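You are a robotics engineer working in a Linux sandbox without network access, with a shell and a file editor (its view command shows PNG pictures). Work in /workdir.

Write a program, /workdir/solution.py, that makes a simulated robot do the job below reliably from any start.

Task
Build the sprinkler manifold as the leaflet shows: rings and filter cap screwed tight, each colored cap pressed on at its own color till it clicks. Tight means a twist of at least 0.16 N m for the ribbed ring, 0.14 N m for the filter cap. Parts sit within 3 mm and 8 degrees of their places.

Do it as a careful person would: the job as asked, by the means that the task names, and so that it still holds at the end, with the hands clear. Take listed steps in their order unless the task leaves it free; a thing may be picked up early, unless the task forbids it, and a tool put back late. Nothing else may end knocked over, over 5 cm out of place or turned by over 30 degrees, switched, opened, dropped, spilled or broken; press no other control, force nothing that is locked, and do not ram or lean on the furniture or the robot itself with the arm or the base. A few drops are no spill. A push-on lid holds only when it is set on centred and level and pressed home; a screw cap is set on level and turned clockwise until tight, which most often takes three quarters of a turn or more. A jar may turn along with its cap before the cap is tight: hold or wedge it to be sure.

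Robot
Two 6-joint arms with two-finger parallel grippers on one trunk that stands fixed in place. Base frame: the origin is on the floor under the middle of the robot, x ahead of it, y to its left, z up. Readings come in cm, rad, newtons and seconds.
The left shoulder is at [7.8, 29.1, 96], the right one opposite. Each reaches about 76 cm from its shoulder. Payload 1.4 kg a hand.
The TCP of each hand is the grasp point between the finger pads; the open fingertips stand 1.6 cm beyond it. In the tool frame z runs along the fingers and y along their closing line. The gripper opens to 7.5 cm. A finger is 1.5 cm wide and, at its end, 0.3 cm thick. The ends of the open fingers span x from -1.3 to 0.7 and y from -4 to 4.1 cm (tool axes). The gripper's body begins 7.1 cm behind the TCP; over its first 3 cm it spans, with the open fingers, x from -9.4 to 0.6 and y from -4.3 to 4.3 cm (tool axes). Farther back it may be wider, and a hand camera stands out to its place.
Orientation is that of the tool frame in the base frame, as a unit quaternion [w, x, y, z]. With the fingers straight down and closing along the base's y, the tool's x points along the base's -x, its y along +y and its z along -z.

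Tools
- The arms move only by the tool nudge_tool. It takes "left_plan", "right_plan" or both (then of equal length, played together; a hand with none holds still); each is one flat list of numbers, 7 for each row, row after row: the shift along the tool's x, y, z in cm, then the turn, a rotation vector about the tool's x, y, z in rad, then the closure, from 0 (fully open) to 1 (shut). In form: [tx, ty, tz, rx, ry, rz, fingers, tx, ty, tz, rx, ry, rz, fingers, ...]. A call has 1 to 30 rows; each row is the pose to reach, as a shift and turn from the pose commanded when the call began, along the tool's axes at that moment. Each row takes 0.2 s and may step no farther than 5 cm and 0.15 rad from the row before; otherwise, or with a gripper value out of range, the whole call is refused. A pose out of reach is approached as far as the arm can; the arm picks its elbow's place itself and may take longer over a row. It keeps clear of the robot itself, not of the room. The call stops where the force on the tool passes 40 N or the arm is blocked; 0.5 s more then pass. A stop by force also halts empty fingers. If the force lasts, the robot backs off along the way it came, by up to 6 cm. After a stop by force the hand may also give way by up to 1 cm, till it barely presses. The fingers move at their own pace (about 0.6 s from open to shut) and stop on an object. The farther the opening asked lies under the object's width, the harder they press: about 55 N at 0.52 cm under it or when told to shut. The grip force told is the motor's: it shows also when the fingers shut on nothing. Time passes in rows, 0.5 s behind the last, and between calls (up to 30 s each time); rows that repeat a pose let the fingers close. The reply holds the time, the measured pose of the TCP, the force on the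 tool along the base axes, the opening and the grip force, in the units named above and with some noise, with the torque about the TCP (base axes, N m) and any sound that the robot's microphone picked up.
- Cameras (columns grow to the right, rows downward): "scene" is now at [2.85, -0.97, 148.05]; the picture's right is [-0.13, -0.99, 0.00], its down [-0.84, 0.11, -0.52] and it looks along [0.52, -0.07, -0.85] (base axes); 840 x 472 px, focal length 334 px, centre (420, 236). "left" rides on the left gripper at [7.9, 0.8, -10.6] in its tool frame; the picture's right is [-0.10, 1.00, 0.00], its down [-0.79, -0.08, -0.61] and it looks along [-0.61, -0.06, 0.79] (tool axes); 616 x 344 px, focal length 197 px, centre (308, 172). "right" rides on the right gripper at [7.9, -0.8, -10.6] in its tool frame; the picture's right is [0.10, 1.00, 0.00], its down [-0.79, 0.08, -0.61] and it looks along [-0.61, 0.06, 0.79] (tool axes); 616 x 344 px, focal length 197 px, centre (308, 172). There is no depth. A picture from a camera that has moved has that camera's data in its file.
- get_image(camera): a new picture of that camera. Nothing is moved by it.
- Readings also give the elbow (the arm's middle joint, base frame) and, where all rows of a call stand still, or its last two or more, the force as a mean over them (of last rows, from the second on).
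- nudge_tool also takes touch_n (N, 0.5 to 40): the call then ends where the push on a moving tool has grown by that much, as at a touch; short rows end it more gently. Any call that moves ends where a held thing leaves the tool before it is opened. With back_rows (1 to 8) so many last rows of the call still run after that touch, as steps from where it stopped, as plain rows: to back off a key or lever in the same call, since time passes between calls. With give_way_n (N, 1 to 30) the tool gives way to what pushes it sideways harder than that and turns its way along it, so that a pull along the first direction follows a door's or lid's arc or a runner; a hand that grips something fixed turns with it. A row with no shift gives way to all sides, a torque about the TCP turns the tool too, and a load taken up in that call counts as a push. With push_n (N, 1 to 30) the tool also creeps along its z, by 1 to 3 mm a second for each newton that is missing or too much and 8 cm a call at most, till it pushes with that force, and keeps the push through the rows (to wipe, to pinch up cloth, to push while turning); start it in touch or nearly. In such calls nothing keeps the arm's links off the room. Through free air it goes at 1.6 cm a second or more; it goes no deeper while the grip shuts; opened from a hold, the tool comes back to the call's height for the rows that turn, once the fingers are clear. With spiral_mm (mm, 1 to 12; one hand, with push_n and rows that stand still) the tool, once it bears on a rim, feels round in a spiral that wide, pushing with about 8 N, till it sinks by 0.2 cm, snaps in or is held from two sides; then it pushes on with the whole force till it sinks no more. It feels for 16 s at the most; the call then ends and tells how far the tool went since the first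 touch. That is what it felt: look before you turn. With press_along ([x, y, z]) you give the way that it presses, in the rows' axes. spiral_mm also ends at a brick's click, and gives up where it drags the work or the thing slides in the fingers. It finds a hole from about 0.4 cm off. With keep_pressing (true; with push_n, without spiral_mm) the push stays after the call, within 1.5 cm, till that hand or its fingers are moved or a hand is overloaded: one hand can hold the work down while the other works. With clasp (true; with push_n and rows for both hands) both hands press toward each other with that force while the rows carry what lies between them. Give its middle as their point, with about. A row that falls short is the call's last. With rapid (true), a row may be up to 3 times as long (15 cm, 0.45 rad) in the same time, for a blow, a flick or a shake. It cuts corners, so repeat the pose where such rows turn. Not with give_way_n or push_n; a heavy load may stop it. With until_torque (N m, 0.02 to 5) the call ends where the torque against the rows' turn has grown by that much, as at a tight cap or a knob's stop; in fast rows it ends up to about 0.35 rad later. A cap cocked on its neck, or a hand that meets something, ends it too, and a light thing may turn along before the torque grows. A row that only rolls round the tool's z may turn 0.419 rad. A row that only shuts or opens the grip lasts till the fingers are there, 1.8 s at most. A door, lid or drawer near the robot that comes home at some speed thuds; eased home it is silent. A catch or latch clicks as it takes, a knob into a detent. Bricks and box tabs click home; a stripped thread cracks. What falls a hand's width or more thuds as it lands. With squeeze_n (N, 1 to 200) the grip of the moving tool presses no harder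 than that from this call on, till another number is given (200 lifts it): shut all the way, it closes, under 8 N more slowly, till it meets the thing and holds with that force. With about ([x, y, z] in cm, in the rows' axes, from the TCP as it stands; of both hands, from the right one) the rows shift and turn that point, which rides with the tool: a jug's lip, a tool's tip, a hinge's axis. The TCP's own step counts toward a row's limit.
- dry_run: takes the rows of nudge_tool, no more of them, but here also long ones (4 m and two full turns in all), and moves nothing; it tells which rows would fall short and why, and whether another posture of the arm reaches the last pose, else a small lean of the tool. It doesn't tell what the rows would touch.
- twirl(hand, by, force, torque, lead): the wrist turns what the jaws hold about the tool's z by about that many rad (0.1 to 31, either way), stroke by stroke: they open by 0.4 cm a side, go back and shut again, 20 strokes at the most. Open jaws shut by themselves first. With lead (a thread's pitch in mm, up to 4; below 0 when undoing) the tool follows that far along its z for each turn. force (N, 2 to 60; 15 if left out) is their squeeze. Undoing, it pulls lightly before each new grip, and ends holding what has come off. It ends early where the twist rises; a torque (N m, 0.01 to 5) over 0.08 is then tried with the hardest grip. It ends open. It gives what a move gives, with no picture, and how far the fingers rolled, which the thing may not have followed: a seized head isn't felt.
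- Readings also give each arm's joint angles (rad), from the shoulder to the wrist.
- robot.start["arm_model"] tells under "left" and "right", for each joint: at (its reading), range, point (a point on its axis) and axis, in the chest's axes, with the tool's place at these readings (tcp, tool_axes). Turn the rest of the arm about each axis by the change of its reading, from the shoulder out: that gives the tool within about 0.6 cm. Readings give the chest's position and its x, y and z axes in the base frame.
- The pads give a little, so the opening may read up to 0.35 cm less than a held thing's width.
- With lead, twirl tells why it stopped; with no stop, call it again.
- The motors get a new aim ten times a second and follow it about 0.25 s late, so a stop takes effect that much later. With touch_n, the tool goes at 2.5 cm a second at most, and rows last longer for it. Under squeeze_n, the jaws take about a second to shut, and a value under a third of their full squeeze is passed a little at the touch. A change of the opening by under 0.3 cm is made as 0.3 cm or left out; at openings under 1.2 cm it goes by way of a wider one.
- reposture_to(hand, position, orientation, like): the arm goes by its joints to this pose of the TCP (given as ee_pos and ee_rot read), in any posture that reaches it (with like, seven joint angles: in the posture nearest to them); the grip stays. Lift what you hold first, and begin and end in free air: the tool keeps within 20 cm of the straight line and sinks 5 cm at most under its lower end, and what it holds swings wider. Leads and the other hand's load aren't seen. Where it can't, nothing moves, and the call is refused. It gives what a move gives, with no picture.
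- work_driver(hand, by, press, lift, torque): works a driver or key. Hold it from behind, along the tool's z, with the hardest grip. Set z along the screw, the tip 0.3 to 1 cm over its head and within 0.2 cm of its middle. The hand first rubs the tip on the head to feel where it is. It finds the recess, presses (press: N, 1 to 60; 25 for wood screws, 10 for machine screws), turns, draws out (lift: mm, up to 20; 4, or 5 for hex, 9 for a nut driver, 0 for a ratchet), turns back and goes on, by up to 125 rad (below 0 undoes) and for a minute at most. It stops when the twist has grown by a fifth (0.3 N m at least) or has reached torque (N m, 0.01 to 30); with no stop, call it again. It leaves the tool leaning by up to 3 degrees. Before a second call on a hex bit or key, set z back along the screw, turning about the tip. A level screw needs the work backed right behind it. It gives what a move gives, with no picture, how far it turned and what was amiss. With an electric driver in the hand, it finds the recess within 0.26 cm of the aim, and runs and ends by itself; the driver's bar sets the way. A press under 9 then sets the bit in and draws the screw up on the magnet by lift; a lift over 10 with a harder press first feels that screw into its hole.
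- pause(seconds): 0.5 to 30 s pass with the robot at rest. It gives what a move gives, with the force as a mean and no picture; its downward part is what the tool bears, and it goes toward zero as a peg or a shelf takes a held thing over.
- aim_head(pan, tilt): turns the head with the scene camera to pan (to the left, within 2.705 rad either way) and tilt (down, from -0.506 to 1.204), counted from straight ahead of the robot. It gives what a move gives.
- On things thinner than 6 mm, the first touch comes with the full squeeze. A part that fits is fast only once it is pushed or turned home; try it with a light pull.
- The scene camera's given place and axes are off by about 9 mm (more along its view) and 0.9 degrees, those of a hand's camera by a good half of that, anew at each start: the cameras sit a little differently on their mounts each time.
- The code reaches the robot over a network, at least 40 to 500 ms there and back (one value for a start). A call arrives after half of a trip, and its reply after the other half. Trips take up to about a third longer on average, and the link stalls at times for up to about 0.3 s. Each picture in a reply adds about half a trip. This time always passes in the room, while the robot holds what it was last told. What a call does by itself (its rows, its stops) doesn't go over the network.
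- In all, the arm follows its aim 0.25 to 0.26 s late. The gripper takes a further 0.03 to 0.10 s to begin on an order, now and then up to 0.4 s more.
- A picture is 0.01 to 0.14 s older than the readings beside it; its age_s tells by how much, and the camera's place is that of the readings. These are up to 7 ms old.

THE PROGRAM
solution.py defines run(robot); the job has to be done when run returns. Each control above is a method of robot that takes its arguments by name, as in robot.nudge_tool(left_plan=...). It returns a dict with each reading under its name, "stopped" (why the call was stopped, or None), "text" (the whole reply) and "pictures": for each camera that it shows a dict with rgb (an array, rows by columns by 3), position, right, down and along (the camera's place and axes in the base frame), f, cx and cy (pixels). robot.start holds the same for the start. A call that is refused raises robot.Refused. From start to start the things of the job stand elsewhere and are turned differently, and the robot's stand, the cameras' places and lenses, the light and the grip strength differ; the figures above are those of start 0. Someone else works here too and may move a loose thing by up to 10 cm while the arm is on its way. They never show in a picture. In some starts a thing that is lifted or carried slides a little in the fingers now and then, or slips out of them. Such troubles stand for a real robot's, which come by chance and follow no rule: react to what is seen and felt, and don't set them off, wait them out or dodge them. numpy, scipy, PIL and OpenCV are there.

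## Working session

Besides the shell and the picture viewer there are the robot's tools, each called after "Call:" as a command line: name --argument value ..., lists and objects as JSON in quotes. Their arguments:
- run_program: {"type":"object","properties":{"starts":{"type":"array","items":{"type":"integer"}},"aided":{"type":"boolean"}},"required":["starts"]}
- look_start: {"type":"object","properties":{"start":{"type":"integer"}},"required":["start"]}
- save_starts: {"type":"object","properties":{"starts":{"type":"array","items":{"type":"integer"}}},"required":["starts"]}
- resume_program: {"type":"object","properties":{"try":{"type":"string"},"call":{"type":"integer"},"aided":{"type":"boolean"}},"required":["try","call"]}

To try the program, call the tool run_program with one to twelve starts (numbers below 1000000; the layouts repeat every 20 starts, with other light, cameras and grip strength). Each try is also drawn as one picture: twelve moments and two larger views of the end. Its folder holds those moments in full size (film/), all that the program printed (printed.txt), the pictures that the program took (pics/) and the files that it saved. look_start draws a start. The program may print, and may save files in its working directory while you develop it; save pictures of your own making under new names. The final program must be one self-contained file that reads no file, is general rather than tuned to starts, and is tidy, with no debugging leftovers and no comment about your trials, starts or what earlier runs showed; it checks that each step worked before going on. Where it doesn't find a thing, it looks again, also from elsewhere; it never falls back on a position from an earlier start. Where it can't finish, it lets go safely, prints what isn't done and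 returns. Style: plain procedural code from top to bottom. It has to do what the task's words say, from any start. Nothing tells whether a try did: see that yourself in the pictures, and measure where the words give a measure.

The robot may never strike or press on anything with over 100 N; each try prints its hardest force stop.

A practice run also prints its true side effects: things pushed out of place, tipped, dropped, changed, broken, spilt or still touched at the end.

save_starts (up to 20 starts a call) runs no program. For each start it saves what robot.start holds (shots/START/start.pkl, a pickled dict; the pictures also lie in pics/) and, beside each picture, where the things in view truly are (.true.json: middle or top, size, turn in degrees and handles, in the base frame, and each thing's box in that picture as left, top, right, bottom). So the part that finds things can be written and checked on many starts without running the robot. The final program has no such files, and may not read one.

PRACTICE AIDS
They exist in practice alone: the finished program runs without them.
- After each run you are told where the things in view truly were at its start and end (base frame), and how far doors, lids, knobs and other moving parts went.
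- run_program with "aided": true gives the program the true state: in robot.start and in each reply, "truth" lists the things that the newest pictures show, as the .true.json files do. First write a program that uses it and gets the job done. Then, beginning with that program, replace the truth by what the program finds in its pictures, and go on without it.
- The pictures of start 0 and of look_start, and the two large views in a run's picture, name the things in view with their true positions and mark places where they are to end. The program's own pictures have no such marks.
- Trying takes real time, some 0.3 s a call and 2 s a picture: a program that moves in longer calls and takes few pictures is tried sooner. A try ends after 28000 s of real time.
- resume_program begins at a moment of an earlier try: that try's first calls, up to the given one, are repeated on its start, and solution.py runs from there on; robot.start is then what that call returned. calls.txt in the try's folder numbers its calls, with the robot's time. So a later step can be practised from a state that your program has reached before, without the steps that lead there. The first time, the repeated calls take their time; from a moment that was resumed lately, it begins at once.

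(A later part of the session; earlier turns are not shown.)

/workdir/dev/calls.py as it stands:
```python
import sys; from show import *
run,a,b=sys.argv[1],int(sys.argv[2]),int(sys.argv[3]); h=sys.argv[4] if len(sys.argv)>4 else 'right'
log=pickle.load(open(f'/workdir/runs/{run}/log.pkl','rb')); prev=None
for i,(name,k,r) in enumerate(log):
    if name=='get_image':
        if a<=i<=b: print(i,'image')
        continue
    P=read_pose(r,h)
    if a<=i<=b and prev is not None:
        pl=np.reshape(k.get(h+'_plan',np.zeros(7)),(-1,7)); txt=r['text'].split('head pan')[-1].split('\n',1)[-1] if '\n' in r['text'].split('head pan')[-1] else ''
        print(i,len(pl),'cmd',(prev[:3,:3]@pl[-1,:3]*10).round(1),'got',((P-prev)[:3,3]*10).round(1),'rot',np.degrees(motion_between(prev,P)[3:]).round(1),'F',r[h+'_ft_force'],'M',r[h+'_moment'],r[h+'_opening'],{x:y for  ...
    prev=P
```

```bash
cd /workdir && python3 dev/summ.py 052_start412 052_start415 052_start416 052_start417 052_start414 | cut -c1-700
```

```text
## 052_start412
   ! the force on the tool passed its limit at 40 N (t Ll5 Lr6
   |0@35 TscrR0.5 . P0.95 |1@73 TdiaR0.2 . P0.89 |2@114 TdiaR0.2 . P0.87 |3@155 TdiaL0.0 down TdiaR0.2 . P0.9
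   |4@228 TsprR0.2 .. P0.75 |5@288 TsprR0.2 . P0.71 |6@327 TsprR0.5 down TsprR0.25 . P0.82
   |7@395 TbonR0.2 . P0.87 |8@430 TbonR0.75 down TbonR0.2 . P0.77 |9@486 RAKE RAKE RAKE RAKE RAKE RAKE RAKE RAKE RAKE RAKE RAKE RAKE RAKE RAKE 650 end 11
## 052_start415
   Ll6 Lr6
   |0@31 TscrR0.3 . P0.9 |1@63 TdiaR0.0 . P0.83 |2@101 TdiaR0.0 . P0.84 |3@139 TdiaL0.3 down TdiaR0.05 . P0.87
   |4@214 TsprR0.0 @ . P0.79 |5@254 TsprR0.1 . P0.85 |6@300 TsprR0.05 . P0.81
   |7@342 TbonR0.0 . P0.81 |8@371 TbonR0.25 . P0.8 |9@406 TbonR0.4 . P0.95
   |10@439 TfilL0.8 down TfilR0.05 s14.0/4.26 P0.75 |11@556 TrinR0.0 s13.6/5.39 P0.73 |12@621 TrinR0.1 s13.9/5.38 P0.7 |13@701 TrinR0.55 down TrinR0.05 s14.0/5.46 P0.63
   |14@790 TcoiR0.0 ! the held thing left the tool; the commanded pose  REC TcoiR0.0 . P0.94 |15@839 TcoiR0.2 . P0.9 |16@876 TcoiR0.3 REC 924 end 4
## 052_start416
   Ll6 Lr6
   |0@30 TscrR0.3 . P0.98 |1@68 TdiaL0.0 down TdiaR0.2 . P0.87 |2@136 RAKE TdiaL0.65 down TdiaR0.15 . P0.84 |3@214 RAKE RAKE RAKE RAKE RAKE RAKE RAKE RAKE RAKE RAKE RAKE RAKE RAKE RAKE 388 end 17
## 052_start417
   Ll6 Lr6
   |0@30 TscrL0.5 . P0.81 |1@68 TdiaR0.3 . P0.88 |2@104 TdiaR0.25 . P0.87 |3@155 TdiaR0.35 . P0.88
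   |4@199 TsprR0.3 @ . P0.93 |5@243 TsprL0.5 down TsprR0.25 . P0.84 |6@311 TsprL0.9 down TsprR0.25 . P0.94
   |7@388 TbonR0.55 . P0.87 |8@419 TbonL0.05 down TbonR0.25 . P0.9 |9@470 RAKE RAKE RAKE TbonL0.95 down TbonR0.25 . P0.79
   |10@551 TfilL0.5 s14.1/4.28 P0.78 |11@666 TrinR0.35 s13.6/5.38 P0.75 |12@742 TrinR0.25 s13.8/5.4 P0.72 |13@825 TrinR0.5 s13.0/5.4 P0.71
   |14@916 TcoiR0.7 . P0.97 |15@951 TcoiR0.7 down TcoiR0.2 . P0.94 |16@1007 RAKE RAKE RAKE TcoiR0.95 ! the held thing left the tool; the commanded pose  REC TcoiR0.95 REC RAKE TcoiR0.95 REC TcoiR0.95 REC TcoiR0.95 REC RAKE TcoiR0.95 REC 1174 end 4
## 052_start414
   Ll6 Lr6
   |0@30 TscrL0.35 .. P0.77 |1@81 TdiaL0.25 . P0.7 |2@119 TdiaL0.05 down TdiaR0.0 . P0.82 |3@186 TdiaL0.05 down TdiaR0.0 . P0.85
   |4@251 TsprR0.4 . P0.77 |5@296 TsprR0.0 . P0.64 |6@340 TsprL0.2 down TsprR0.0 . P0.71
   |7@417 TbonL0.3 . P0.76 |8@455 TbonR0.35 . P0.84 |9@491 TbonL0.4 down TbonR0.0 . P0.79
   |10@549 TfilL0.2 s13.3/4.28 P0.63 |11@623 TrinR0.15 s13.4/5.4 P0.82 |12@708 TrinR0.1 s15.1/5.54 P0.73 |13@845 TrinR0.0 s24.0/5.36 P0.65
   |14@1776 TcoiR0.1 . P0.83 |15@1816 TcoiR0.1 . P0.9 |16@1852 TcoiR0.0 . P0.89
   |17@1885 TredR0.1 down TredR0.1 @ .  P0.93 |18@1966 TbluR0.0 @ .  P0.88 |19@2006 TyelR0.0 .  P1.0 2049 end 0
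```

```bash
cd /workdir && n=$(grep "== checkpoint" runs/052_start416/notes.txt | tail -1 | cut -d' ' -f1); awk -v n=$n '$1>=n' runs/052_start416/notes.txt | grep -vE " (route|renew|above|seen|likeness|stock) " | cut -c1-150 | head -70
```

```text
214 placed diaphragm [ 1.55 -4.35  5.23] d [-0.05  0.04  0.03] [-0. -0. -0.] 228 0.84
214 == checkpoint 3 t 360.1
214 plan rake 1.2093954949744339 right [17.86 23.79  0.  ] [-4.53 -2.11  0.  ]
216 rake [18.19 23.77  0.  ] [14.95 22.42  6.7 ]
216 table diaphragm [17.86 23.34  0.55] d [-0.33 -0.43  0.55] [ 0. -0.  0.] 281 1.0
218 rake [17.9  23.41  0.  ] [17.79 23.32  4.18]
218 table diaphragm [17.99 23.32  0.04] d [ 0.09 -0.09  0.04] [-0. -0.  0.] 327 0.97
221 raked [13.16 21.06  2.34] [17.88 23.27  3.05] [-1.1 -0.7  0.6]
225 plan rake 1.2064591885783675 right [17.86 23.79  0.  ] [-4.53 -2.11  0.  ]
228 rake [18.02 23.74  0.  ] [14.85 22.36  6.51]
228 table diaphragm [17.8  23.44  0.53] d [-0.22 -0.3   0.53] [ 0. -0. -0.] 281 0.99
231 rake [17.84 23.49  0.  ] [17.69 23.4   3.99]
231 table diaphragm [17.91 23.36  0.08] d [ 0.08 -0.13  0.08] [-0. -0. -0.] 334 1.0
234 raked [12.97 21.09  2.23] [17.8  23.33  3.05] [ 0.5 -1.3  0. ]
238 plan rake 1.2065141724433508 right [17.86 23.79  0.  ] [-4.53 -2.11  0.  ]
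241 rake [18.   24.14  0.  ] [14.8  22.57  6.49]
241 table diaphragm [17.77 23.53  0.56] d [-0.23 -0.61  0.56] [ 0. -0.  0.] 282 1.0
243 rake [17.89 23.21  0.  ] [17.55 23.57  4.14]
243 table diaphragm [17.95 23.31  0.08] d [0.06 0.1  0.08] [-0.  0.  0.] 325 0.98
246 raked [12.98 21.08  2.2 ] [17.84 23.26  3.05] [-1.2 -0.9 -0.4]
250 plan rake 1.2065220604848481 right [17.86 23.79  0.  ] [-4.53 -2.11  0.  ]
253 rake [18.02 23.73  0.  ] [14.93 22.54  6.55]
253 table diaphragm [17.8  23.41  0.59] d [-0.21 -0.32  0.59] [ 0. -0.  0.] 279 1.0
255 rake [17.8 23.4  0. ] [17.69 23.42  4.05]
255 table diaphragm [17.97 23.3   0.02] d [ 0.16 -0.1   0.02] [-0. -0.  0.] 328 0.98
258 raked [12.99 20.98  2.09] [17.86 23.26  3.05] [ 0.9 -0.7 -0.3]
262 plan rake 1.2064849669311408 right [17.86 23.79  0.  ] [-4.53 -2.11  0.  ]
265 rake [18.02 23.73  0.  ] [14.91 22.59  6.34]
265 table diaphragm [17.84 23.42  0.55] d [-0.18 -0.31  0.55] [ 0. -0.  0.] 281 1.0
267 rake [17.8 23.4  0. ] [17.72 23.51  3.97]
267 table diaphragm [17.96 23.33  0.05] d [ 0.16 -0.07  0.05] [-0. -0.  0.] 331 0.97
270 raked [13.1  21.06  2.17] [17.85 23.28  3.05] [-0.6 -1.1  0.5]
274 plan rake 1.2064785251239833 right [17.86 23.79  0.  ] [-4.53 -2.11  0.  ]
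277 rake [18.02 24.09  0.  ] [14.73 22.38  6.46]
277 table diaphragm [17.78 23.54  0.57] d [-0.24 -0.55  0.57] [ 0. -0. -0.] 281 0.99
279 rake [17.91 23.22  0.  ] [17.72 23.52  4.09]
279 table diaphragm [17.97 23.29  0.07] d [0.06 0.07 0.07] [-0. -0.  0.] 332 0.99
282 raked [13.11 20.98  2.19] [17.86 23.24  3.05] [ 0.   0.  -0.4]
286 plan rake 1.2065042864886453 right [17.86 23.79  0.  ] [-4.53 -2.11  0.  ]
289 rake [18.02 23.74  0.  ] [15.07 22.49  6.29]
289 table diaphragm [17.84 23.39  0.55] d [-0.17 -0.35  0.55] [ 0. -0.  0.] 280 1.0
292 rake [17.8  23.41  0.  ] [17.72 23.41  3.85]
292 table diaphragm [17.97 23.27  0.07] d [ 0.17 -0.14  0.07] [-0. -0.  0.] 336 0.98
295 raked [13.07 20.98  2.12] [17.86 23.23  3.05] [-0.2 -0.5  0.9]
299 plan rake 1.2064683442624304 right [17.86 23.79  0.  ] [-4.53 -2.11  0.  ]
302 rake [18.02 23.73  0.  ] [14.94 22.33  6.58]
302 table diaphragm [17.86 23.35  0.57] d [-0.16 -0.38  0.57] [ 0. -0.  0.] 282 1.0
305 rake [17.79 23.42  0.  ] [17.86 23.29  3.97]
305 table diaphragm [17.92 23.4   0.01] d [ 0.13 -0.02  0.01] [-0. -0. -0.] 329 0.99
308 raked [13.04 20.95  2.26] [17.81 23.35  3.05] [ 1.3  0.6 -0.4]
312 plan rake 1.206493017508999 right [17.86 23.79  0.  ] [-4.53 -2.11  0.  ]
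315 rake [17.99 24.15  0.  ] [15.02 22.66  6.44]
315 table diaphragm [17.76 23.5   0.57] d [-0.23 -0.65  0.57] [ 0. -0.  0.] 281 1.0
317 rake [17.89 23.18  0.  ] [17.67 23.6   4.09]
317 table diaphragm [17.97 23.28  0.07] d [0.08 0.09 0.07] [-0. -0. -0.] 331 0.97
320 raked [13.17 20.93  2.26] [17.86 23.22  3.05] [-0.6 -0.1  0.1]
324 plan rake 1.2064945312488493 right [17.86 23.79  0.  ] [-4.53 -2.11  0.  ]
327 rake [17.97 23.88  0.  ] [15.15 22.41  6.77]
327 table diaphragm [17.84 23.43  0.56] d [-0.13 -0.45  0.56] [ 0. -0.  0.] 283 1.0
330 rake [17.9  23.27  0.  ] [17.76 23.37  3.96]
330 table diaphragm [17.94 23.37  0.04] d [0.04 0.11 0.04] [-0. -0.  0.] 333 1.0
333 raked [13.08 20.95  2.18] [17.83 23.32  3.05] [-1.3 -0.9 -0.5]
337 plan rake 1.2064911596116843 right [17.86 23.79  0.  ] [-4.53 -2.11  0.  ]
340 rake [17.99 24.14  0.  ] [14.89 22.67  6.39]
340 table diaphragm [17.78 23.53  0.56] d [-0.21 -0.61  0.56] [ 0. -0.  0.] 281 1.0
343 rake [17.91 23.21  0.  ] [17.66 23.58  3.87]
343 table diaphragm [17.97 23.26  0.07] d [0.06 0.05 0.07] [-0. -0.  0.] 334 0.98
346 raked [13.05 21.    2.14] [17.86 23.21  3.05] [-0.7 -1.7 -0.1]
350 plan rake 1.206518743295878 right [17.86 23.79  0.  ] [-4.53 -2.11  0.  ]
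353 rake [18.03 23.73  0.  ] [14.73 22.52  6.31]
```

```bash
cd /workdir && cat > dev/rakes.py <<'E'
import sys,re,glob,numpy as np
np.set_printoptions(precision=1,suppress=True)
def vec(s): return [np.array(x.split(),float) for x in re.findall(r'\[([-\d\. e]+)\]',s)]
for pat in sys.argv[1:]:
  for r in sorted(glob.glob(f'/workdir/runs/{pat}')):
    try: L=open(r+'/notes.txt').read().splitlines()
    except: continue
    cur=None; n=0
    for l in L:
        w=l.split()
        if len(w)<2: continue
        if w[1]=='plan': cur=dict(n=w[0],arm=w[4],at=vec(l)[0],pull=vec(l)[1],kind=None,sink=0,F=None)
        elif cur and w[1]=='table': cur['kind']=l.split('table ')[1].split(' [')[0]
        elif cur and w[1]=='raked': v=vec(l); cur['sink']=v[1][2]-v[0][2]; cur['got']=(v[0]-v[1])[:2]
        elif cur and w[1]=='stock':
            s=eval(l.split('stock ')[1]); c=[np.array(p[1:]) for p in s if p[0]==cur['kind']]
            m=min(c,key=lambda p:np.linalg.norm(p-cur['at'][:2]-cur['pull'][:2]/2))-cur['at'][:2] if c else None
            n+=1
            if n<5: print(r.split('/')[-1],cur['n'],cur['kind'],cur['arm'],cur['at'][:2],'pull',cur['pull'][:2],'tool',cur.get('got'),'sink',round(cur['sink'],2),'moved',m)
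            cur=None
E
python3 dev/rakes.py '03[1-9]_*' '04*' '05[12]_*' | cut -c1-160
```

```text
031_start16 151 None left [18.1 31. ] pull [-3.8  1.4] tool [-1.9  0.4] sink 1.35 moved None
031_start16 223 None right [18.1 23.8] pull [-5.5 -2.5] tool [-3.3 -1.5] sink 0.87 moved None
031_start2 970 None right [ 18. -38.] pull [-3.9  0.9] tool [-2.   0.6] sink 0.4 moved None
036_start100 427 None left [24.6 39.4] pull [-6.   0.3] tool [-4.4 -0.1] sink 0.66 moved None
036_start103 147 None left [27.1 28.4] pull [-7.7  2.1] tool [-6.4  1.9] sink 0.98 moved None
036_start105 471 None left [24.3 29.8] pull [-5.9  1.2] tool [-4.4  1. ] sink 0.74 moved None
036_start109 30 None right [15.6 -6.2] pull [-3.  -0.2] tool [-1.  -0.2] sink 0.79 moved None
036_start109 159 None right [14.7  7.8] pull [-1.  -0.3] tool [0.4 0.5] sink 1.38 moved None
036_start109 172 None right [14.7  7.6] pull [-1.  -0.3] tool [0.8 0.2] sink 1.2 moved None
036_start109 184 None right [14.6  7.6] pull [-1.  -0.3] tool [0.6 0.2] sink 1.34 moved None
036_start110 320 None right [16.7 -1.2] pull [-2.9 -0.9] tool [-0.8 -0.1] sink 1.13 moved None
036_start110 332 None right [16.  -1.5] pull [-2.9 -0.9] tool [-0.9 -0. ] sink 0.96 moved None
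036_start112 449 None left [20.1 30.5] pull [-5.5  2.4] tool None sink 0 moved None
036_start112 456 None left [20.1 30.5] pull [-5.5  2.4] tool None sink 0 moved None
036_start112 462 None left [20.1 30.5] pull [-5.5  2.4] tool None sink 0 moved None
036_start112 468 None left [20.1 30.5] pull [-5.5  2.4] tool None sink 0 moved None
036_start117 453 None left [25.2 27.4] pull [-6.8  1.7] tool [-4.9  1.1] sink 0.54 moved None
036_start117 882 None right [ 24. -29.] pull [-4.9  1. ] tool [-3.3  0.4] sink 0.6 moved None
037_start100 490 bonnet left [24.6 28.1] pull [-7.8  1.6] tool [-6.8  1. ] sink 0.58 moved [-6.6  0.9]
038_start112 449 bonnet left [20.1 30.5] pull [-5.5  2.4] tool [-3.8  1.8] sink 0.98 moved [-4.1  1.5]
051_start400 431 bonnet left [24.3 39.4] pull [-4.   0.3] tool [-2.6 -0.1] sink 0.74 moved [-1.3 -0.4]
051_start400 500 bonnet left [24.5 28. ] pull [-6.8  1.6] tool [-5.8  1.1] sink 0.62 moved [-5.5  1. ]
051_start401 568 filter cap left [17.9 22.6] pull [-3.7  1.5] tool [-1.8  1.2] sink 1.08 moved [-1.9  1.4]
051_start402 1109 coil right [ 17.9 -37.9] pull [-3.9  1.1] tool [-2.2  0.8] sink 0.56 moved [-1.9  0.9]
051_start403 182 diaphragm left [27.1 28.3] pull [-7.7  2.3] tool [-6.4  2.1] sink 0.78 moved [-6.1  2.7]
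051_start405 490 bonnet left [24.3 29.8] pull [-4.9  1. ] tool [-3.2  0.7] sink 0.72 moved [-3.3  0.2]
051_start409 219 diaphragm right [14.5  7.8] pull [-1.4 -1.4] tool [ 0.2 -0.3] sink 1.2 moved [-0.5  0.2]
051_start409 231 diaphragm right [14.3  7.7] pull [-1.  -0.3] tool [0.6 0.1] sink 1.23 moved [-0.3  0.3]
051_start409 273 diaphragm right [14.3  7.5] pull [-1.  -0.2] tool [0.6 0.2] sink 1.25 moved [-0.3 -0.5]
051_start409 419 spring right [15.9 -0.1] pull [-1.  -0.1] tool [ 1.  -0.2] sink 0.96 moved [-0.9  0.1]
051_start410 481 bonnet left [23.8 25.3] pull [-3.9  0.8] tool [-1.8  0.1] sink 1.03 moved [-1.8 -0.3]
052_start412 486 bonnet left [20.1 30.6] pull [-4.6  1.9] tool [-4.9  2. ] sink 0.65 moved [-0.1  0.4]
052_start412 499 bonnet left [19.6 30.8] pull [-4.6  1.9] tool [-4.9  2.1] sink 0.74 moved [-0.6  0.2]
052_start412 511 bonnet left [19.3 30.8] pull [-3.7  1.5] tool [-3.9  1.6] sink 0.68 moved [-0.3  0.2]
052_start412 523 bonnet left [19.1 31. ] pull [-3.7  1.5] tool [-3.9  1.6] sink 0.71 moved [-0.1 -0. ]
052_start416 136 None left [18.1 31. ] pull [-3.8  1.4] tool None sink 0 moved None
052_start416 214 diaphragm right [17.9 23.8] pull [-4.5 -2.1] tool [-4.7 -2.2] sink 0.71 moved [0.1 0.2]
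052_start416 225 diaphragm right [17.9 23.8] pull [-4.5 -2.1] tool [-4.8 -2.2] sink 0.82 moved [0.1 0.2]
052_start416 238 diaphragm right [17.9 23.8] pull [-4.5 -2.1] tool [-4.9 -2.2] sink 0.85 moved [0.1 0.2]
052_start417 470 bonnet left [24.8 27.1] pull [-5.8  1.3] tool [-6.2  1.3] sink 0.82 moved [-0.8 -0.1]
052_start417 482 bonnet left [23.6 27.3] pull [-3.9  0.9] tool [-4.2  0.8] sink 0.56 moved [-0.6  0.7]
052_start417 492 bonnet left [22.8 27.6] pull [-3.9  0.9] tool [-3.9  0.8] sink 0.44 moved [-0.8  0.4]
052_start417 1007 coil right [ 23.8 -29.2] pull [-4.9  0.9] tool [-5.1  0.9] sink 0.71 moved [-0.8  0.2]
052_start418 920 ring right [ 21.1 -26.8] pull [-3.9  0.9] tool [-4.2  0.9] sink 1.06 moved [-0.1 -0.2]
052_start418 933 ring right [ 21.3 -27. ] pull [-3.9  0.9] tool [-4.1  1. ] sink 0.76 moved [-0.3  0. ]
052_start418 945 ring right [ 21. -27.] pull [-3.9  0.9] tool [-4.2  0.9] sink 1.06 moved [-0.  0.]
052_start420 437 bonnet left [24.6 39.4] pull [-5.   0.3] tool [-5.2  0.2] sink 0.57 moved [-0.6 -0.4]
052_start420 448 bonnet left [24.3 39.4] pull [-5.   0.3] tool [-5.3  0.3] sink 0.79 moved [-0.3 -0.4]
052_start420 458 bonnet left [23.6 39.4] pull [-4.   0.2] tool [-4.2  0.2] sink 0.72 moved [-0.6  0.6]
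052_start420 470 bonnet left [23.2 39.6] pull [-4.   0.2] tool [-4.3  0.2] sink 0.74 moved [-0.2  0.4]
052_start422 993 coil right [ 18.  -37.9] pull [-3.9  0.9] tool [-4.   0.9] sink 0.09 moved [-2.  -0.1]
052_start429 157 diaphragm right [14.6  7.9] pull [-0.7 -0.7] tool [-0.9 -0.5] sink 0.74 moved [0.4 0.1]
052_start429 1014 coil right [15.3 -6.1] pull [-3.  -0.2] tool [-2.8 -0.2] sink 0.53 moved [-1.3  0.1]
052_start429 1024 coil right [ 14.4 -39.4] pull [-3.7  1.6] tool [-4.   1.6] sink 0.84 moved [-0.4  0.4]
```

```bash
cd /workdir && n=$(grep "== checkpoint" runs/052_start417/notes.txt | tail -1 | cut -d' ' -f1); awk -v n=$n '$1>=n' runs/052_start417/notes.txt | grep -vE " (route|renew|above|seen|likeness|stock|rake) " | cut -c1-150 | head -42; echo; awk '$1>=785 && $1<=810' runs/052_start415/notes.txt | cut -c1-170; echo;  awk '$1>=876' runs/052_start415/notes.txt | cut -c1-200 | head -12
```

```text
1007 placed coil [-4.34 -4.42  4.8 ] d [ 0.06 -0.03  0.  ] [-0.  0. -0.] 206 0.94
1007 == checkpoint 16 t 1985.6
1009 table coil [ 23.73 -28.98   0.04] d [0.08 0.06 0.04] [-0.  0.  0.] 188 0.94
1011 table coil [ 23.73 -28.79   0.01] d [0.13 0.01 0.01] [-0.  0. -0.] 195 0.87
1014 raked [ 19.04 -28.01   3.56] [ 24.14 -28.87   4.27] [ 0.8 -0.3 -0.8]
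1021 table coil [ 23.35 -28.94  -0.02] d [ 0.04 -0.09 -0.02] [-0.  0. -0.] 190 0.95
1023 table coil [ 23.32 -28.78   0.08] d [ 0.09 -0.02  0.08] [-0.  0. -0.] 190 0.88
1026 raked [ 18.56 -27.98   3.56] [ 23.73 -28.85   4.27] [-0.7 -0.3 -0.2]
1033 table coil [ 22.73 -28.83  -0.01] d [ 0.2  -0.09 -0.01] [-0.  0. -0.] 189 0.94
1035 table coil [ 22.67 -28.87   0.03] d [ 0.07 -0.22  0.03] [-0.  0.  0.] 210 0.89
1038 raked [ 18.87 -28.21   3.48] [ 23.08 -28.93   4.27] [ 0.4 -0.4  1. ]
1042 take coil right [ 21.98 -28.82   0.  ] 0.95
1044 table coil [ 22.18 -28.87   0.06] d [ 0.2  -0.05  0.06] [-0.  0.  0.] 230 0.96
1046 table coil [ 22.14 -28.82   0.01] d [-0.02  0.05  0.01] [-0.  0. -0.] 263 0.98
1048 table coil [ 22.09 -28.79  -0.01] d [-0.07  0.03 -0.01] [-0. -0.  0.] 257 0.97
1051 held coil [ 21.93 -28.81   1.78] d [ 0.19 -0.05  0.34] [-0.2  0.   0. ] 168 0.96
1052 !! False stopped in row 7 (right hand): the held thing left the tool; the commanded pose is now the measured one 'stopped in row 7 (right hand): 
1053 recover 0.0 False
1055 stage coil [ -9.5 -37.    0. ] 1.9536764835759644
1055 take coil right [ 20.75 -29.26   0.  ] 0.95
1061 examined coil 3 [-0.5   0.87  0.  ] 0.47344175802547894 [2.54 2.63 3.95]
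1061 turn up coil left -inf [-0.8 -0.8] [-9.12 61.35  2.53]
1063 table coil [ 19.81 -29.51   0.02] d [-0.12 -0.41  0.02] [-0. -0.  0.] 41 0.16
1063 recover 4.4 None
1067 table coil [ 20.44 -28.23  -0.16] d [-0.04  0.11 -0.16] [-0. -0. -0.] 58 0.28
1069 table coil [ 20.51 -28.21  -0.2 ] d [-0.1  -0.12 -0.2 ] [-0. -0.  0.] 71 0.29
1072 raked [ 16.82 -27.57   3.74] [ 21.02 -28.29   4.47] [ 0.7  0.3 -0.9]
1075 take coil right [ 20.61 -29.07   0.  ] 0.95
1081 examined coil 3 [-0.5   0.87  0.  ] 0.4511881367700818 [2.53 2.65 3.93]
1081 turn up coil left -inf [-0.8 -0.8] [-9.12 61.35  2.53]
1083 table coil [ 19.46 -28.77  -0.02] d [-0.32 -0.12 -0.02] [-0. -0. -0.] 49 0.19
1083 recover 4.35 None
1085 take coil right [ 20.5  -29.26   0.  ] 0.95
1091 examined coil 3 [-0.5   0.87  0.  ] 0.48944024892854415 [2.52 2.6  3.94]
1091 turn up coil left -inf [-0.8 -0.8] [-9.12 61.35  2.53]
1093 table coil [ 20.58 -29.8    0.15] d [ 0.03 -0.04  0.15] [0. 0. 0.] 23 0.1
1093 recover 4.4 None
1095 take coil right [ 20.61 -29.07   0.  ] 0.95
1101 examined coil 3 [-0.5   0.87  0.  ] 0.5061156148432804 [2.49 2.54 3.94]
1101 turn up coil left -inf [-0.8 -0.8] [-9.12 61.35  2.53]
1103 table coil [ 19.25 -29.51   0.12] d [ 0.01 -0.33  0.12] [-0.  0. -0.] 47 0.18
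1103 recover 4.4 None

785 stroke 14.0 10 21 0.42 5.46 [-1.  1.  1.]
790 placed ring [  1.6  -13.08   5.45] d [0.   0.01 0.  ] [-0.  0.  0.] 112 0.63
790 likeness 0.96
790 == checkpoint 14 t 1510.2
790 take coil right [-16.42 -35.59   0.  ] 0.0
792 renew True [-0.02 -0.02  0.05]
793 table coil [-16.32 -35.55   0.04] d [-0.07 -0.09  0.04] [ 0.  0. -0.] 155 0.78
796 table coil [-16.43 -35.56   0.07] d [-0.12 -0.01  0.07] [ 0.  0. -0.] 226 0.81
799 table coil [-16.45 -35.59   0.06] d [-0.05 -0.02  0.06] [ 0. -0. -0.] 236 0.79
802 held coil [-16.45 -35.6    1.93] d [-0.02 -0.    0.03] [ 0.3  0.1 -0. ] 174 0.84
802 route 12.0 5
803 !! False stopped in row 6 (right hand): the held thing left the tool; the commanded pose is now the measured one 'heard: thud stopped in row 6 (right hand): the held 
804 renew True [-0.04  0.03 -0.06]
804 recover 0.0 False
806 stock [('red cap', -6, -23), ('blue cap', -11, -22), ('yellow cap', -14, -12), ('coil', -11, -44), ('coil', -8, -34), ('coil', -16, -49)]
806 take coil right [ -7.94 -33.56   0.  ] 0.0
808 table coil [ -8.07 -33.66   0.08] d [-0.1  -0.04  0.08] [0. 0. 0.] 159 0.78

876 placed coil [-4.34 -4.43  4.81] d [ 0.06 -0.04  0.01] [0. 0. 0.] 208 0.9
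876 likeness 0.87
876 == checkpoint 16 t 1644.7
876 take coil right [-15.6  -49.13   0.  ] 0.3
882 examined coil 0 [0. 0. 1.] 0 [0]
884 recover 4.4 None
886 stock [('blue cap', -11, -22), ('red cap', -6, -23), ('yellow cap', -14, -12), ('blue cap', -15, -49)]
887 stock [('red cap', -6, -23), ('blue cap', -11, -22), ('yellow cap', -14, -12), ('blue cap', -15, -49)]
924 end 4
```

```bash
cd /workdir && head -5 runs/052_start412/notes.txt | cut -c1-330; cd dev; python3 calls.py 052_start412 1 14 left 60 | cut -c1-200; cd ..; awk '$1>=845 && $1<=1780' runs/052_start414/notes.txt | grep -vE " (route|renew) " | cut -c1-150 | awk 'NR<=22 || NR%25==0' | head -40; grep -c stroke runs/052_start414/notes.txt
```

```text
2 renew True [-0.01  0.    0.  ]
4 renew True [-0.   -0.02  0.  ]
5 stock [('yellow cap', -19, 0), ('red cap', -14, 1), ('filter cap', 2, 33), ('diaphragm', -14, 24), ('blue cap', -14, -21), ('screen', -4, 40), ('bonnet', -17, 16), ('diaphragm', -3, 25), ('coil', 0, -31), ('diaphragm', -4, 49), ('ring', -9, -30), ('bonnet', 11, 28), ('bonnet', 20, 31), ('ring', 7, -30), ('coil', -14, -16), ('r
5 ['red cap', 'blue cap', 'yellow cap'] [ 19. -19.] [29. 23.]
13 !! False stopped in row 17 (left hand): the force on the tool passed its limit at 40 N (the readings are from after the stop); the commanded pose is now the measured one 'stopped in row 17 (left hand): the force on the tool passed its limit at 40 N (the readings are from after the stop); the commanded pose is now the measured
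1 18 cmd [-110.3  436.5    5.8] got [-108.2  436.8    6.4] rot [ 0.3  0.4 57.9] F [0.9, 1.5, 0.6] M [0.03, -0.02, -0.01] 7.5  
2 1 cmd [0. 0. 0.] got [-0.1  0.   0. ] rot [0. 0. 0.] F [0.5, -0.4, -0.1] M [0.0, 0.02, 0.01] 7.5 {'hand': 'left', 'position': [16.21, 48.03, 100.06], 'like': [-1.044, -0.079, 0.0, 1.819, 1.4, 1.576,
3 1 cmd [0. 0. 0.] got [0.1 0.  0. ] rot [0. 0. 0.] F [-0.5, 0.6, 0.0] M [0.0, -0.01, 0.01] 7.5  
4 1 cmd [0. 0. 0.] got [-0.1  0.   0. ] rot [0. 0. 0.] F [-0.5, -0.1, 1.0] M [-0.01, -0.04, -0.04] 7.5 {'hand': 'right', 'position': [12.08, -54.02000000000001, 100.06000000000002], 'like': [-1.319, 0
5 image
6 24 cmd [ 222.2 -559.5  -48.8] got [ 221.5 -559.6  -48. ] rot [   1.2  -20.1 -106.3] F [0.4, -1.2, 0.5] M [-0.02, -0.01, -0.01] 7.5  
7 image
8 21 cmd [-39.  -88.2 -11.8] got [-38.9 -86.5 -12.2] rot [-10.5  -9.5  24. ] F [-1.0, 2.5, -0.4] M [-0.05, 0.02, -0.01] 4.99  
9 image
10 11 cmd [107.   78.8  -0.9] got [106.8  79.   -2.3] rot [  2.4  -3.8 -50.5] F [2.5, -3.4, 0.3] M [0.01, -0.02, 0.0] 3.0  
11 image
12 22 cmd [-22.8 -10.8 -30.2] got [-21.4 -12.7 -27.4] rot [6.1 5.4 9.3] F [-3.0, 3.6, -1.6] M [0.02, -0.01, -0.05] 6.0  
13 21 cmd [-42.  -10.6 -50.1] got [-38.5  -1.5 -59.5] rot [11.3  6.3 12.4] F [-0.5, -0.7, -2.5] M [0.02, 0.04, -0.01] 6.0  stops so far: 1, the hardest at 40 N
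stopped in row 17 (left
14 1 cmd [0. 0. 0.] got [ 2.  -3.   3.2] rot [-0.8 -0.5 -0.1] F [-3.1, 3.8, 1.1] M [-0.05, -0.05, 0.02] 6.0 {'hand': 'left', 'position': [39.15, -10.100000000000001, 85.12000000000002], 'like': [0.873
845 placed ring [ 1.65 -4.39  5.45] d [0.05 0.   0.  ] [ 0.  0. -0.] 123 0.73
845 likeness 0.91
845 == checkpoint 13 t 1389.7
845 take ring right [-10.1  -31.15   0.  ] 0.0
848 table ring [-10.09 -31.09   0.19] d [-0.08  0.1   0.19] [-0. -0.  0.] 213 0.9
851 table ring [-10.09 -31.13   0.04] d [-0.04 -0.03  0.04] [ 0. -0. -0.] 163 0.72
854 table ring [-10.18 -31.16   0.07] d [-0.11 -0.03  0.07] [ 0.  0. -0.] 139 0.66
857 held ring [-10.12 -31.09   1.93] d [-0.02  0.02  0.07] [-0.2 -0.3  0. ] 149 0.88
859 held ring [  1.61 -13.29   9.46] d [-0.06 -0.03  0.07] [0.1 0.2 0. ] 117 0.74
870 landed [0.05 0.01 6.12] F [-0.  0.  5.] tilt 0.01
871 started [0.01 0.05 6.07] F [-2. -1.  5.] tilt 0.01
874 pull 0.8 0.24 [ -3.   0. -10.] 5.47
881 stroke 2.7 20 21 0.05 5.51 [-0. -0.  2.]
885 stroke 4.8 20 21 0.0 5.54 [ 2. -0.  0.]
889 stroke 6.8 20 21 0.07 5.51 [4. 0. 0.]
893 stroke 8.8 20 21 0.07 5.4 [ 4. -0.  1.]
897 stroke 10.9 20 21 0.04 5.44 [5. 0. 3.]
901 stroke 13.0 20 21 0.07 5.51 [4. 0. 3.]
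905 !! False stopped in row 3 (right hand): the torque grew by the amount asked; the commanded pose is now the measured one 'stopped in row 3 (right h
906 stroke 13.1 1 21 0.02 5.44 [1. 0. 1.]
910 !! False stopped in row 4 (right hand): the torque grew by the amount asked; the commanded pose is now the measured one 'stopped in row 4 (right h
911 stroke 13.4 2 21 0.04 5.44 [-2.  0.  1.]
920 !! False stopped in row 2 (right hand): the torque grew by the amount asked; the commanded pose is now the measured one 'stopped in row 2 (right h
981 stroke 14.1 0 21 0.06 5.51 [-3. -0.  1.]
1045 !! False stopped in row 3 (right hand): the torque grew by the amount asked; the commanded pose is now the measured one 'stopped in row 3 (right 
1106 stroke 15.6 0 21 0.21 5.54 [-4. -0.  0.]
1170 !! False stopped in row 3 (right hand): the torque grew by the amount asked; the commanded pose is now the measured one 'stopped in row 3 (right 
1231 stroke 17.2 0 21 0.19 5.54 [-6. -0. -0.]
1295 !! False stopped in row 3 (right hand): the torque grew by the amount asked; the commanded pose is now the measured one 'stopped in row 3 (right 
1356 stroke 18.5 0 21 0.11 5.54 [-4. -0.  1.]
1420 !! False stopped in row 3 (right hand): the torque grew by the amount asked; the commanded pose is now the measured one 'stopped in row 3 (right 
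1481 stroke 20.2 0 21 0.0 5.54 [2. 1. 1.]
1545 !! False stopped in row 3 (right hand): the torque grew by the amount asked; the commanded pose is now the measured one 'stopped in row 3 (right 
1606 stroke 21.7 0 21 0.08 5.54 [0. 1. 1.]
1670 !! False stopped in row 3 (right hand): the torque grew by the amount asked; the commanded pose is now the measured one 'stopped in row 3 (right 
1731 stroke 23.3 1 21 0.17 5.54 [-3. -0.  1.]
215
```

```bash
cd /workdir/dev; python3 calls.py 052_start414 898 927 right 50 | cut -c1-210; python3 calls.py 052_start414 1765 1773 right 50 | cut -c1-210;  grep -hE "stroke|landed" ../runs/05[12]_*/notes.txt | awk '/landed/{if(n)print n, s; n=0; s=""} /stroke/{if($4<$5-2){n++; s=s" "$4":"$6}}' | awk '{c[$1]++; if($1>2) print} END{for(k in c) print "stops",k,c[k]}' | cut -c1-150
```

```text
898 4 cmd [-0.  0.  0.] got [-0.3  1.   0.1] rot [0.1 0.2 0. ] F [-0.3, 0.0, 1.2] M [-0.05, -0.01, 0.0] 6.55  
899 21 cmd [-4.5  1.8  0.5] got [-5.2  1.3 -0.9] rot [ -9.   -2.2 113.6] F [-1.2, -1.9, -0.4] M [0.02, 0.0, 0.0] 6.55  
900 5 cmd [ 0.  0. -0.] got [0.3 0.1 0.3] rot [-0.  -0.2  0.1] F [0.7, -0.3, -0.1] M [0.03, 0.06, 0.0] 5.51 {'squeeze_n': 22} 
901 21 cmd [ 4.5 -1.8 -1.6] got [ 4.7 -2.3 -1.2] rot [   9.4    2.4 -113.6] F [5.1, 0.4, 2.5] M [-0.21, 0.26, 0.07] 5.51 {'until_torque': 0.33} 
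902 4 cmd [ 0. -0. -0.] got [-0.7  0.8  0.2] rot [ 0.3  0.3 -0.1] F [-0.5, -0.4, -0.5] M [0.0, -0.03, 0.02] 6.52  
903 21 cmd [-4.5  1.8  0.6] got [-4.2  2.9  0.3] rot [ -9.3  -2.7 113.6] F [2.6, 0.3, -0.4] M [0.03, 0.04, -0.03] 6.52  
904 5 cmd [ 0.  0. -0.] got [0.5 0.2 0.7] rot [0.1 0.1 0.4] F [0.4, 0.4, -0.2] M [0.01, 0.07, 0.0] 5.54 {'squeeze_n': 22} 
905 21 cmd [ 4.5 -1.8 -1.6] got [ 1.9  0.4 -0.2] rot [ 0.7 -0.3 -6.5] F [0.5, -0.8, 0.3] M [0.01, 0.14, -0.02] 5.44 {'until_torque': 0.33} stopped in row 3 : the torque grew by the amount a
906 4 cmd [ 0.1 -0.1 -0.2] got [ 0.1 -0.2 -0.5] rot [ 0.2  0.1 -3.3] F [1.3, -0.7, 1.6] M [0.03, 0.28, 0.02] 5.44  
907 4 cmd [0. 0. 0.] got [-0.8 -0.8  0.1] rot [-0.4  0.3 -0.8] F [-3.3, -0.6, -0.6] M [0.01, -0.03, 0.03] 6.52  
908 4 cmd [-2.5 -1.2 -0.6] got [-3.1 -1.9 -1.4] rot [-1.   0.6 10. ] F [0.2, 0.3, -1.2] M [0.01, 0.01, 0.0] 6.52  
909 5 cmd [-0. -0. -0.] got [ 0.7 -0.4  0.6] rot [ 0.  -0.5  0.4] F [3.6, -1.1, 0.4] M [0.06, 0.24, -0.05] 5.54 {'squeeze_n': 22} 
910 21 cmd [ 4.5 -1.9 -1.6] got [ 1.8  1.4 -0.9] rot [ 0.9  0.3 -9. ] F [0.0, 0.1, 1.7] M [-0.02, -0.06, -0.07] 5.47 {'until_torque': 0.33} stopped in row 4 : the torque grew by the amount a
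911 4 cmd [-0.  -0.  -0.2] got [ 0.2 -0.4 -0.2] rot [ 0.4  0.2 -3.5] F [-3.4, -0.6, -0.3] M [-0.02, -0.29, 0.04] 5.44  
912 4 cmd [-0. -0. -0.] got [-0.7 -0.3 -0.3] rot [-0.4 -0.1 -0. ] F [-0.9, -0.5, 0.2] M [0.04, -0.01, 0.02] 6.55  
913 5 cmd [-1.1  0.6  1.3] got [-2.4 -0.6  0.7] rot [-0.6 -0.2 12.9] F [2.2, 0.2, -0.3] M [-0.01, 0.01, -0.05] 6.55  
914 5 cmd [ 0. -0. -0.] got [1.4 0.8 0.8] rot [-0.1 -0.3  0.2] F [2.8, 0.7, 1.7] M [0.07, 0.23, -0.03] 5.54 {'squeeze_n': 22} 
915 21 cmd [ 4.5 -1.8 -1.5] got [ 1.1 -0.8 -0.1] rot [ 0.2  0.2 -1.2] F [4.3, 1.8, 2.5] M [0.04, 0.32, -0.04] 5.54 {'until_torque': 0.33} stopped in row 3 : the torque grew by the amount a
916 4 cmd [-0.1  0.  -0.2] got [-0.1 -0.2 -0.3] rot [ 0.3  0.  -3.5] F [-2.8, -1.7, -0.4] M [0.1, 0.25, 0.07] 5.54  
917 4 cmd [-0.  0. -0.] got [-0.3 -0.5  0.2] rot [ 0.1 -0.1 -0.7] F [-2.3, 0.2, 0.5] M [0.02, 0.01, 0.04] 6.52  
918 3 cmd [-0.6  1.9  0.4] got [-1.1  0.9 -0.6] rot [-0.7  0.1  4.4] F [-0.2, 0.7, -0.3] M [0.01, 0.02, 0.0] 6.52  
919 5 cmd [ 0. -0.  0.] got [0.6 0.2 0.6] rot [ 0.4 -0.7  0. ] F [4.2, 0.4, 0.8] M [0.02, 0.22, -0.06] 5.54 {'squeeze_n': 22} 
920 21 cmd [ 4.5 -1.9 -1.5] got [ 1.2  0.4 -0.2] rot [ 0.2 -0.  -1.7] F [1.4, 2.7, 1.8] M [-0.07, -0.19, 0.0] 5.54 {'until_torque': 0.33} stopped in row 2 : the torque grew by the amount a
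921 4 cmd [-0.1  0.  -0.2] got [-0.1 -0.3 -0.1] rot [ 0.2  0.2 -2.8] F [-2.6, -0.3, -0.2] M [-0.07, -0.27, 0.06] 5.54  
922 4 cmd [-0. -0. -0.] got [-0.9 -0.6 -0.2] rot [ 0.   0.  -0.7] F [0.5, 0.2, -0.7] M [0.02, -0.01, -0.03] 6.52  
923 3 cmd [-0.9  1.1  0.7] got [-0.7  0.8 -0.3] rot [-0.6  0.5  5.9] F [2.6, 1.7, -0.1] M [-0.01, 0.01, 0.02] 6.52  
924 5 cmd [ 0. -0. -0.] got [0.4 0.3 1.4] rot [0. 0. 0.] F [-0.6, 0.8, -0.7] M [-0.12, -0.31, 0.01] 5.54 {'squeeze_n': 22} 
925 21 cmd [ 4.5 -1.8 -1.6] got [ 1.3 -0.3 -0.4] rot [-0.  -0.  -1.2] F [1.3, 1.8, 2.2] M [-0.13, -0.29, -0.08] 5.54 {'until_torque': 0.33} stopped in row 3 : the torque grew by the amount a
926 4 cmd [-0.1  0.  -0.2] got [-0.1 -0.2  0. ] rot [ 0.3  0.2 -3.5] F [1.3, 2.0, 0.5] M [-0.05, 0.03, 0.16] 5.54  
927 4 cmd [0. 0. 0.] got [-0.4 -0.4 -0.3] rot [0. 0. 0.] F [1.3, 0.8, -1.0] M [0.02, -0.02, 0.03] 6.52  
1765 21 cmd [ 4.5 -1.8 -1.6] got [ 1.8  0.8 -0.4] rot [ 0.4 -0.  -1.6] F [1.5, 1.6, 1.8] M [-0.14, -0.26, -0.09] 5.54 {'until_torque': 0.33} stopped in row 3 : the torque grew by the amount a
1766 4 cmd [-0.  -0.  -0.2] got [-0.3 -0.2 -0.2] rot [ 0.1  0.1 -3. ] F [-2.0, -0.1, 0.5] M [0.01, -0.02, 0.06] 5.51  
1767 4 cmd [ 0. -0. -0.] got [-0.1  0.5  0. ] rot [-0.1 -0.  -0.5] F [1.0, 0.6, 0.0] M [0.03, -0.03, 0.04] 6.52  
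1768 3 cmd [-1.3  0.9  0.6] got [-2.  -0.1  0.3] rot [-0.9  0.4  5.2] F [-0.1, -0.3, -1.4] M [0.0, -0.05, 0.0] 6.52  
1769 5 cmd [-0. -0. -0.] got [ 0.6 -0.7 -0.1] rot [-0.1 -0.3 -0. ] F [-3.2, -1.3, -0.5] M [-0.08, -0.31, 0.0] 5.54 {'squeeze_n': 22} 
1770 21 cmd [ 4.5 -1.8 -1.5] got [ 4.5  3.6 -1. ] rot [  2.2   0.1 -17. ] F [2.0, 1.2, 0.6] M [-0.01, 0.06, -0.08] 5.36 {'until_torque': 0.33} stopped in row 4 : the torque grew by the amount a
1771 4 cmd [ 0.2 -0.3 -0.2] got [ 0.4 -0.6  0.2] rot [ 0.1  0.2 -0.6] F [2.0, 2.2, 0.9] M [-0.08, 0.12, 0.53] 5.36  
1772 4 cmd [ 0. -0.  0.] got [-1.3  0.6 -0.4] rot [ 0.3  0.2 -2.7] F [-1.1, 0.3, 0.4] M [0.04, 0.04, 0.02] 6.48  
1773 3 cmd [ 0. -0.  0.] got [ 0.  -0.1  0. ] rot [0. 0. 0.] F [-0.6, -0.6, 1.4] M [0.02, 0.03, 0.05] 6.48  
39  1:0.05 1:0.2 0:0.29 0:0.22 0:0.08 0:0.14 0:0.1 0:0.18 0:0.08 0:0.06 0:-0.01 0:0.31 0:0.05 0:0.15 0:0.21 0:0.25 0:0.23 0:0.3 0:0.29 0:0.14 0:0.03 0
6  2:0.26 0:0.28 1:0.28 0:0.22 0:0.25 1:0.34
3  5:0.28 1:0.18 2:0.47
14  4:0.03 1:0.04 0:0.01 1:0.01 1:0.16 0:0.04 1:-0.03 1:0.06 0:0.01 1:0.15 0:0.05 1:0.16 0:0.04 3:0.52
3  1:0.17 0:0.2 0:0.45
15  5:0.21 1:0.23 0:0.16 1:0.22 1:0.14 1:0.08 1:0.21 1:0.2 0:0.14 1:0.2 0:0.14 1:0.22 0:0.24 1:0.3 0:0.33
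174  1:0.02 2:0.04 0:0.07 0:0.06 0:0.16 0:0.1 0:0.08 0:0.07 0:0.28 0:0.04 0:0.09 0:0.14 0:0.17 0:0.23 0:0.06 0:0.06 0:0.22 0:0.22 0:0.17 0:0.21 0:0.13
5  1:0.28 1:0.24 1:0.27 1:0.25 4:0.44
3  5:0.28 0:0.07 3:0.39
10  3:0.22 0:0.3 0:0.31 0:0.21 0:0.32 0:0.26 0:0.24 0:0.22 0:0.27 3:0.48
4  0:0.18 1:0.13 0:0.15 0:0.55
11  4:0.05 1:0.27 1:0.19 1:0.28 1:0.21 0:0.21 1:0.26 1:0.29 0:0.23 1:0.32 1:0.42
24  5:0.11 0:0.23 0:0.04 0:0.01 0:0.05 0:0.12 0:0.04 0:0.14 0:0.24 0:0.04 0:0.09 0:0.11 0:0.28 0:0.13 0:0.05 0:0.25 0:0.08 0:0.04 0:0.11 0:0.04 1:0.22
4  8:0.25 1:0.27 0:0.32 0:0.34
3  7:0.28 1:0.29 0:0.55
stops 1 61
stops 2 9
stops 3 4
stops 4 2
stops 5 1
stops 6 1
stops 10 1
stops 11 1
stops 14 1
stops 15 1
stops 24 1
stops 39 1
stops 174 1
```

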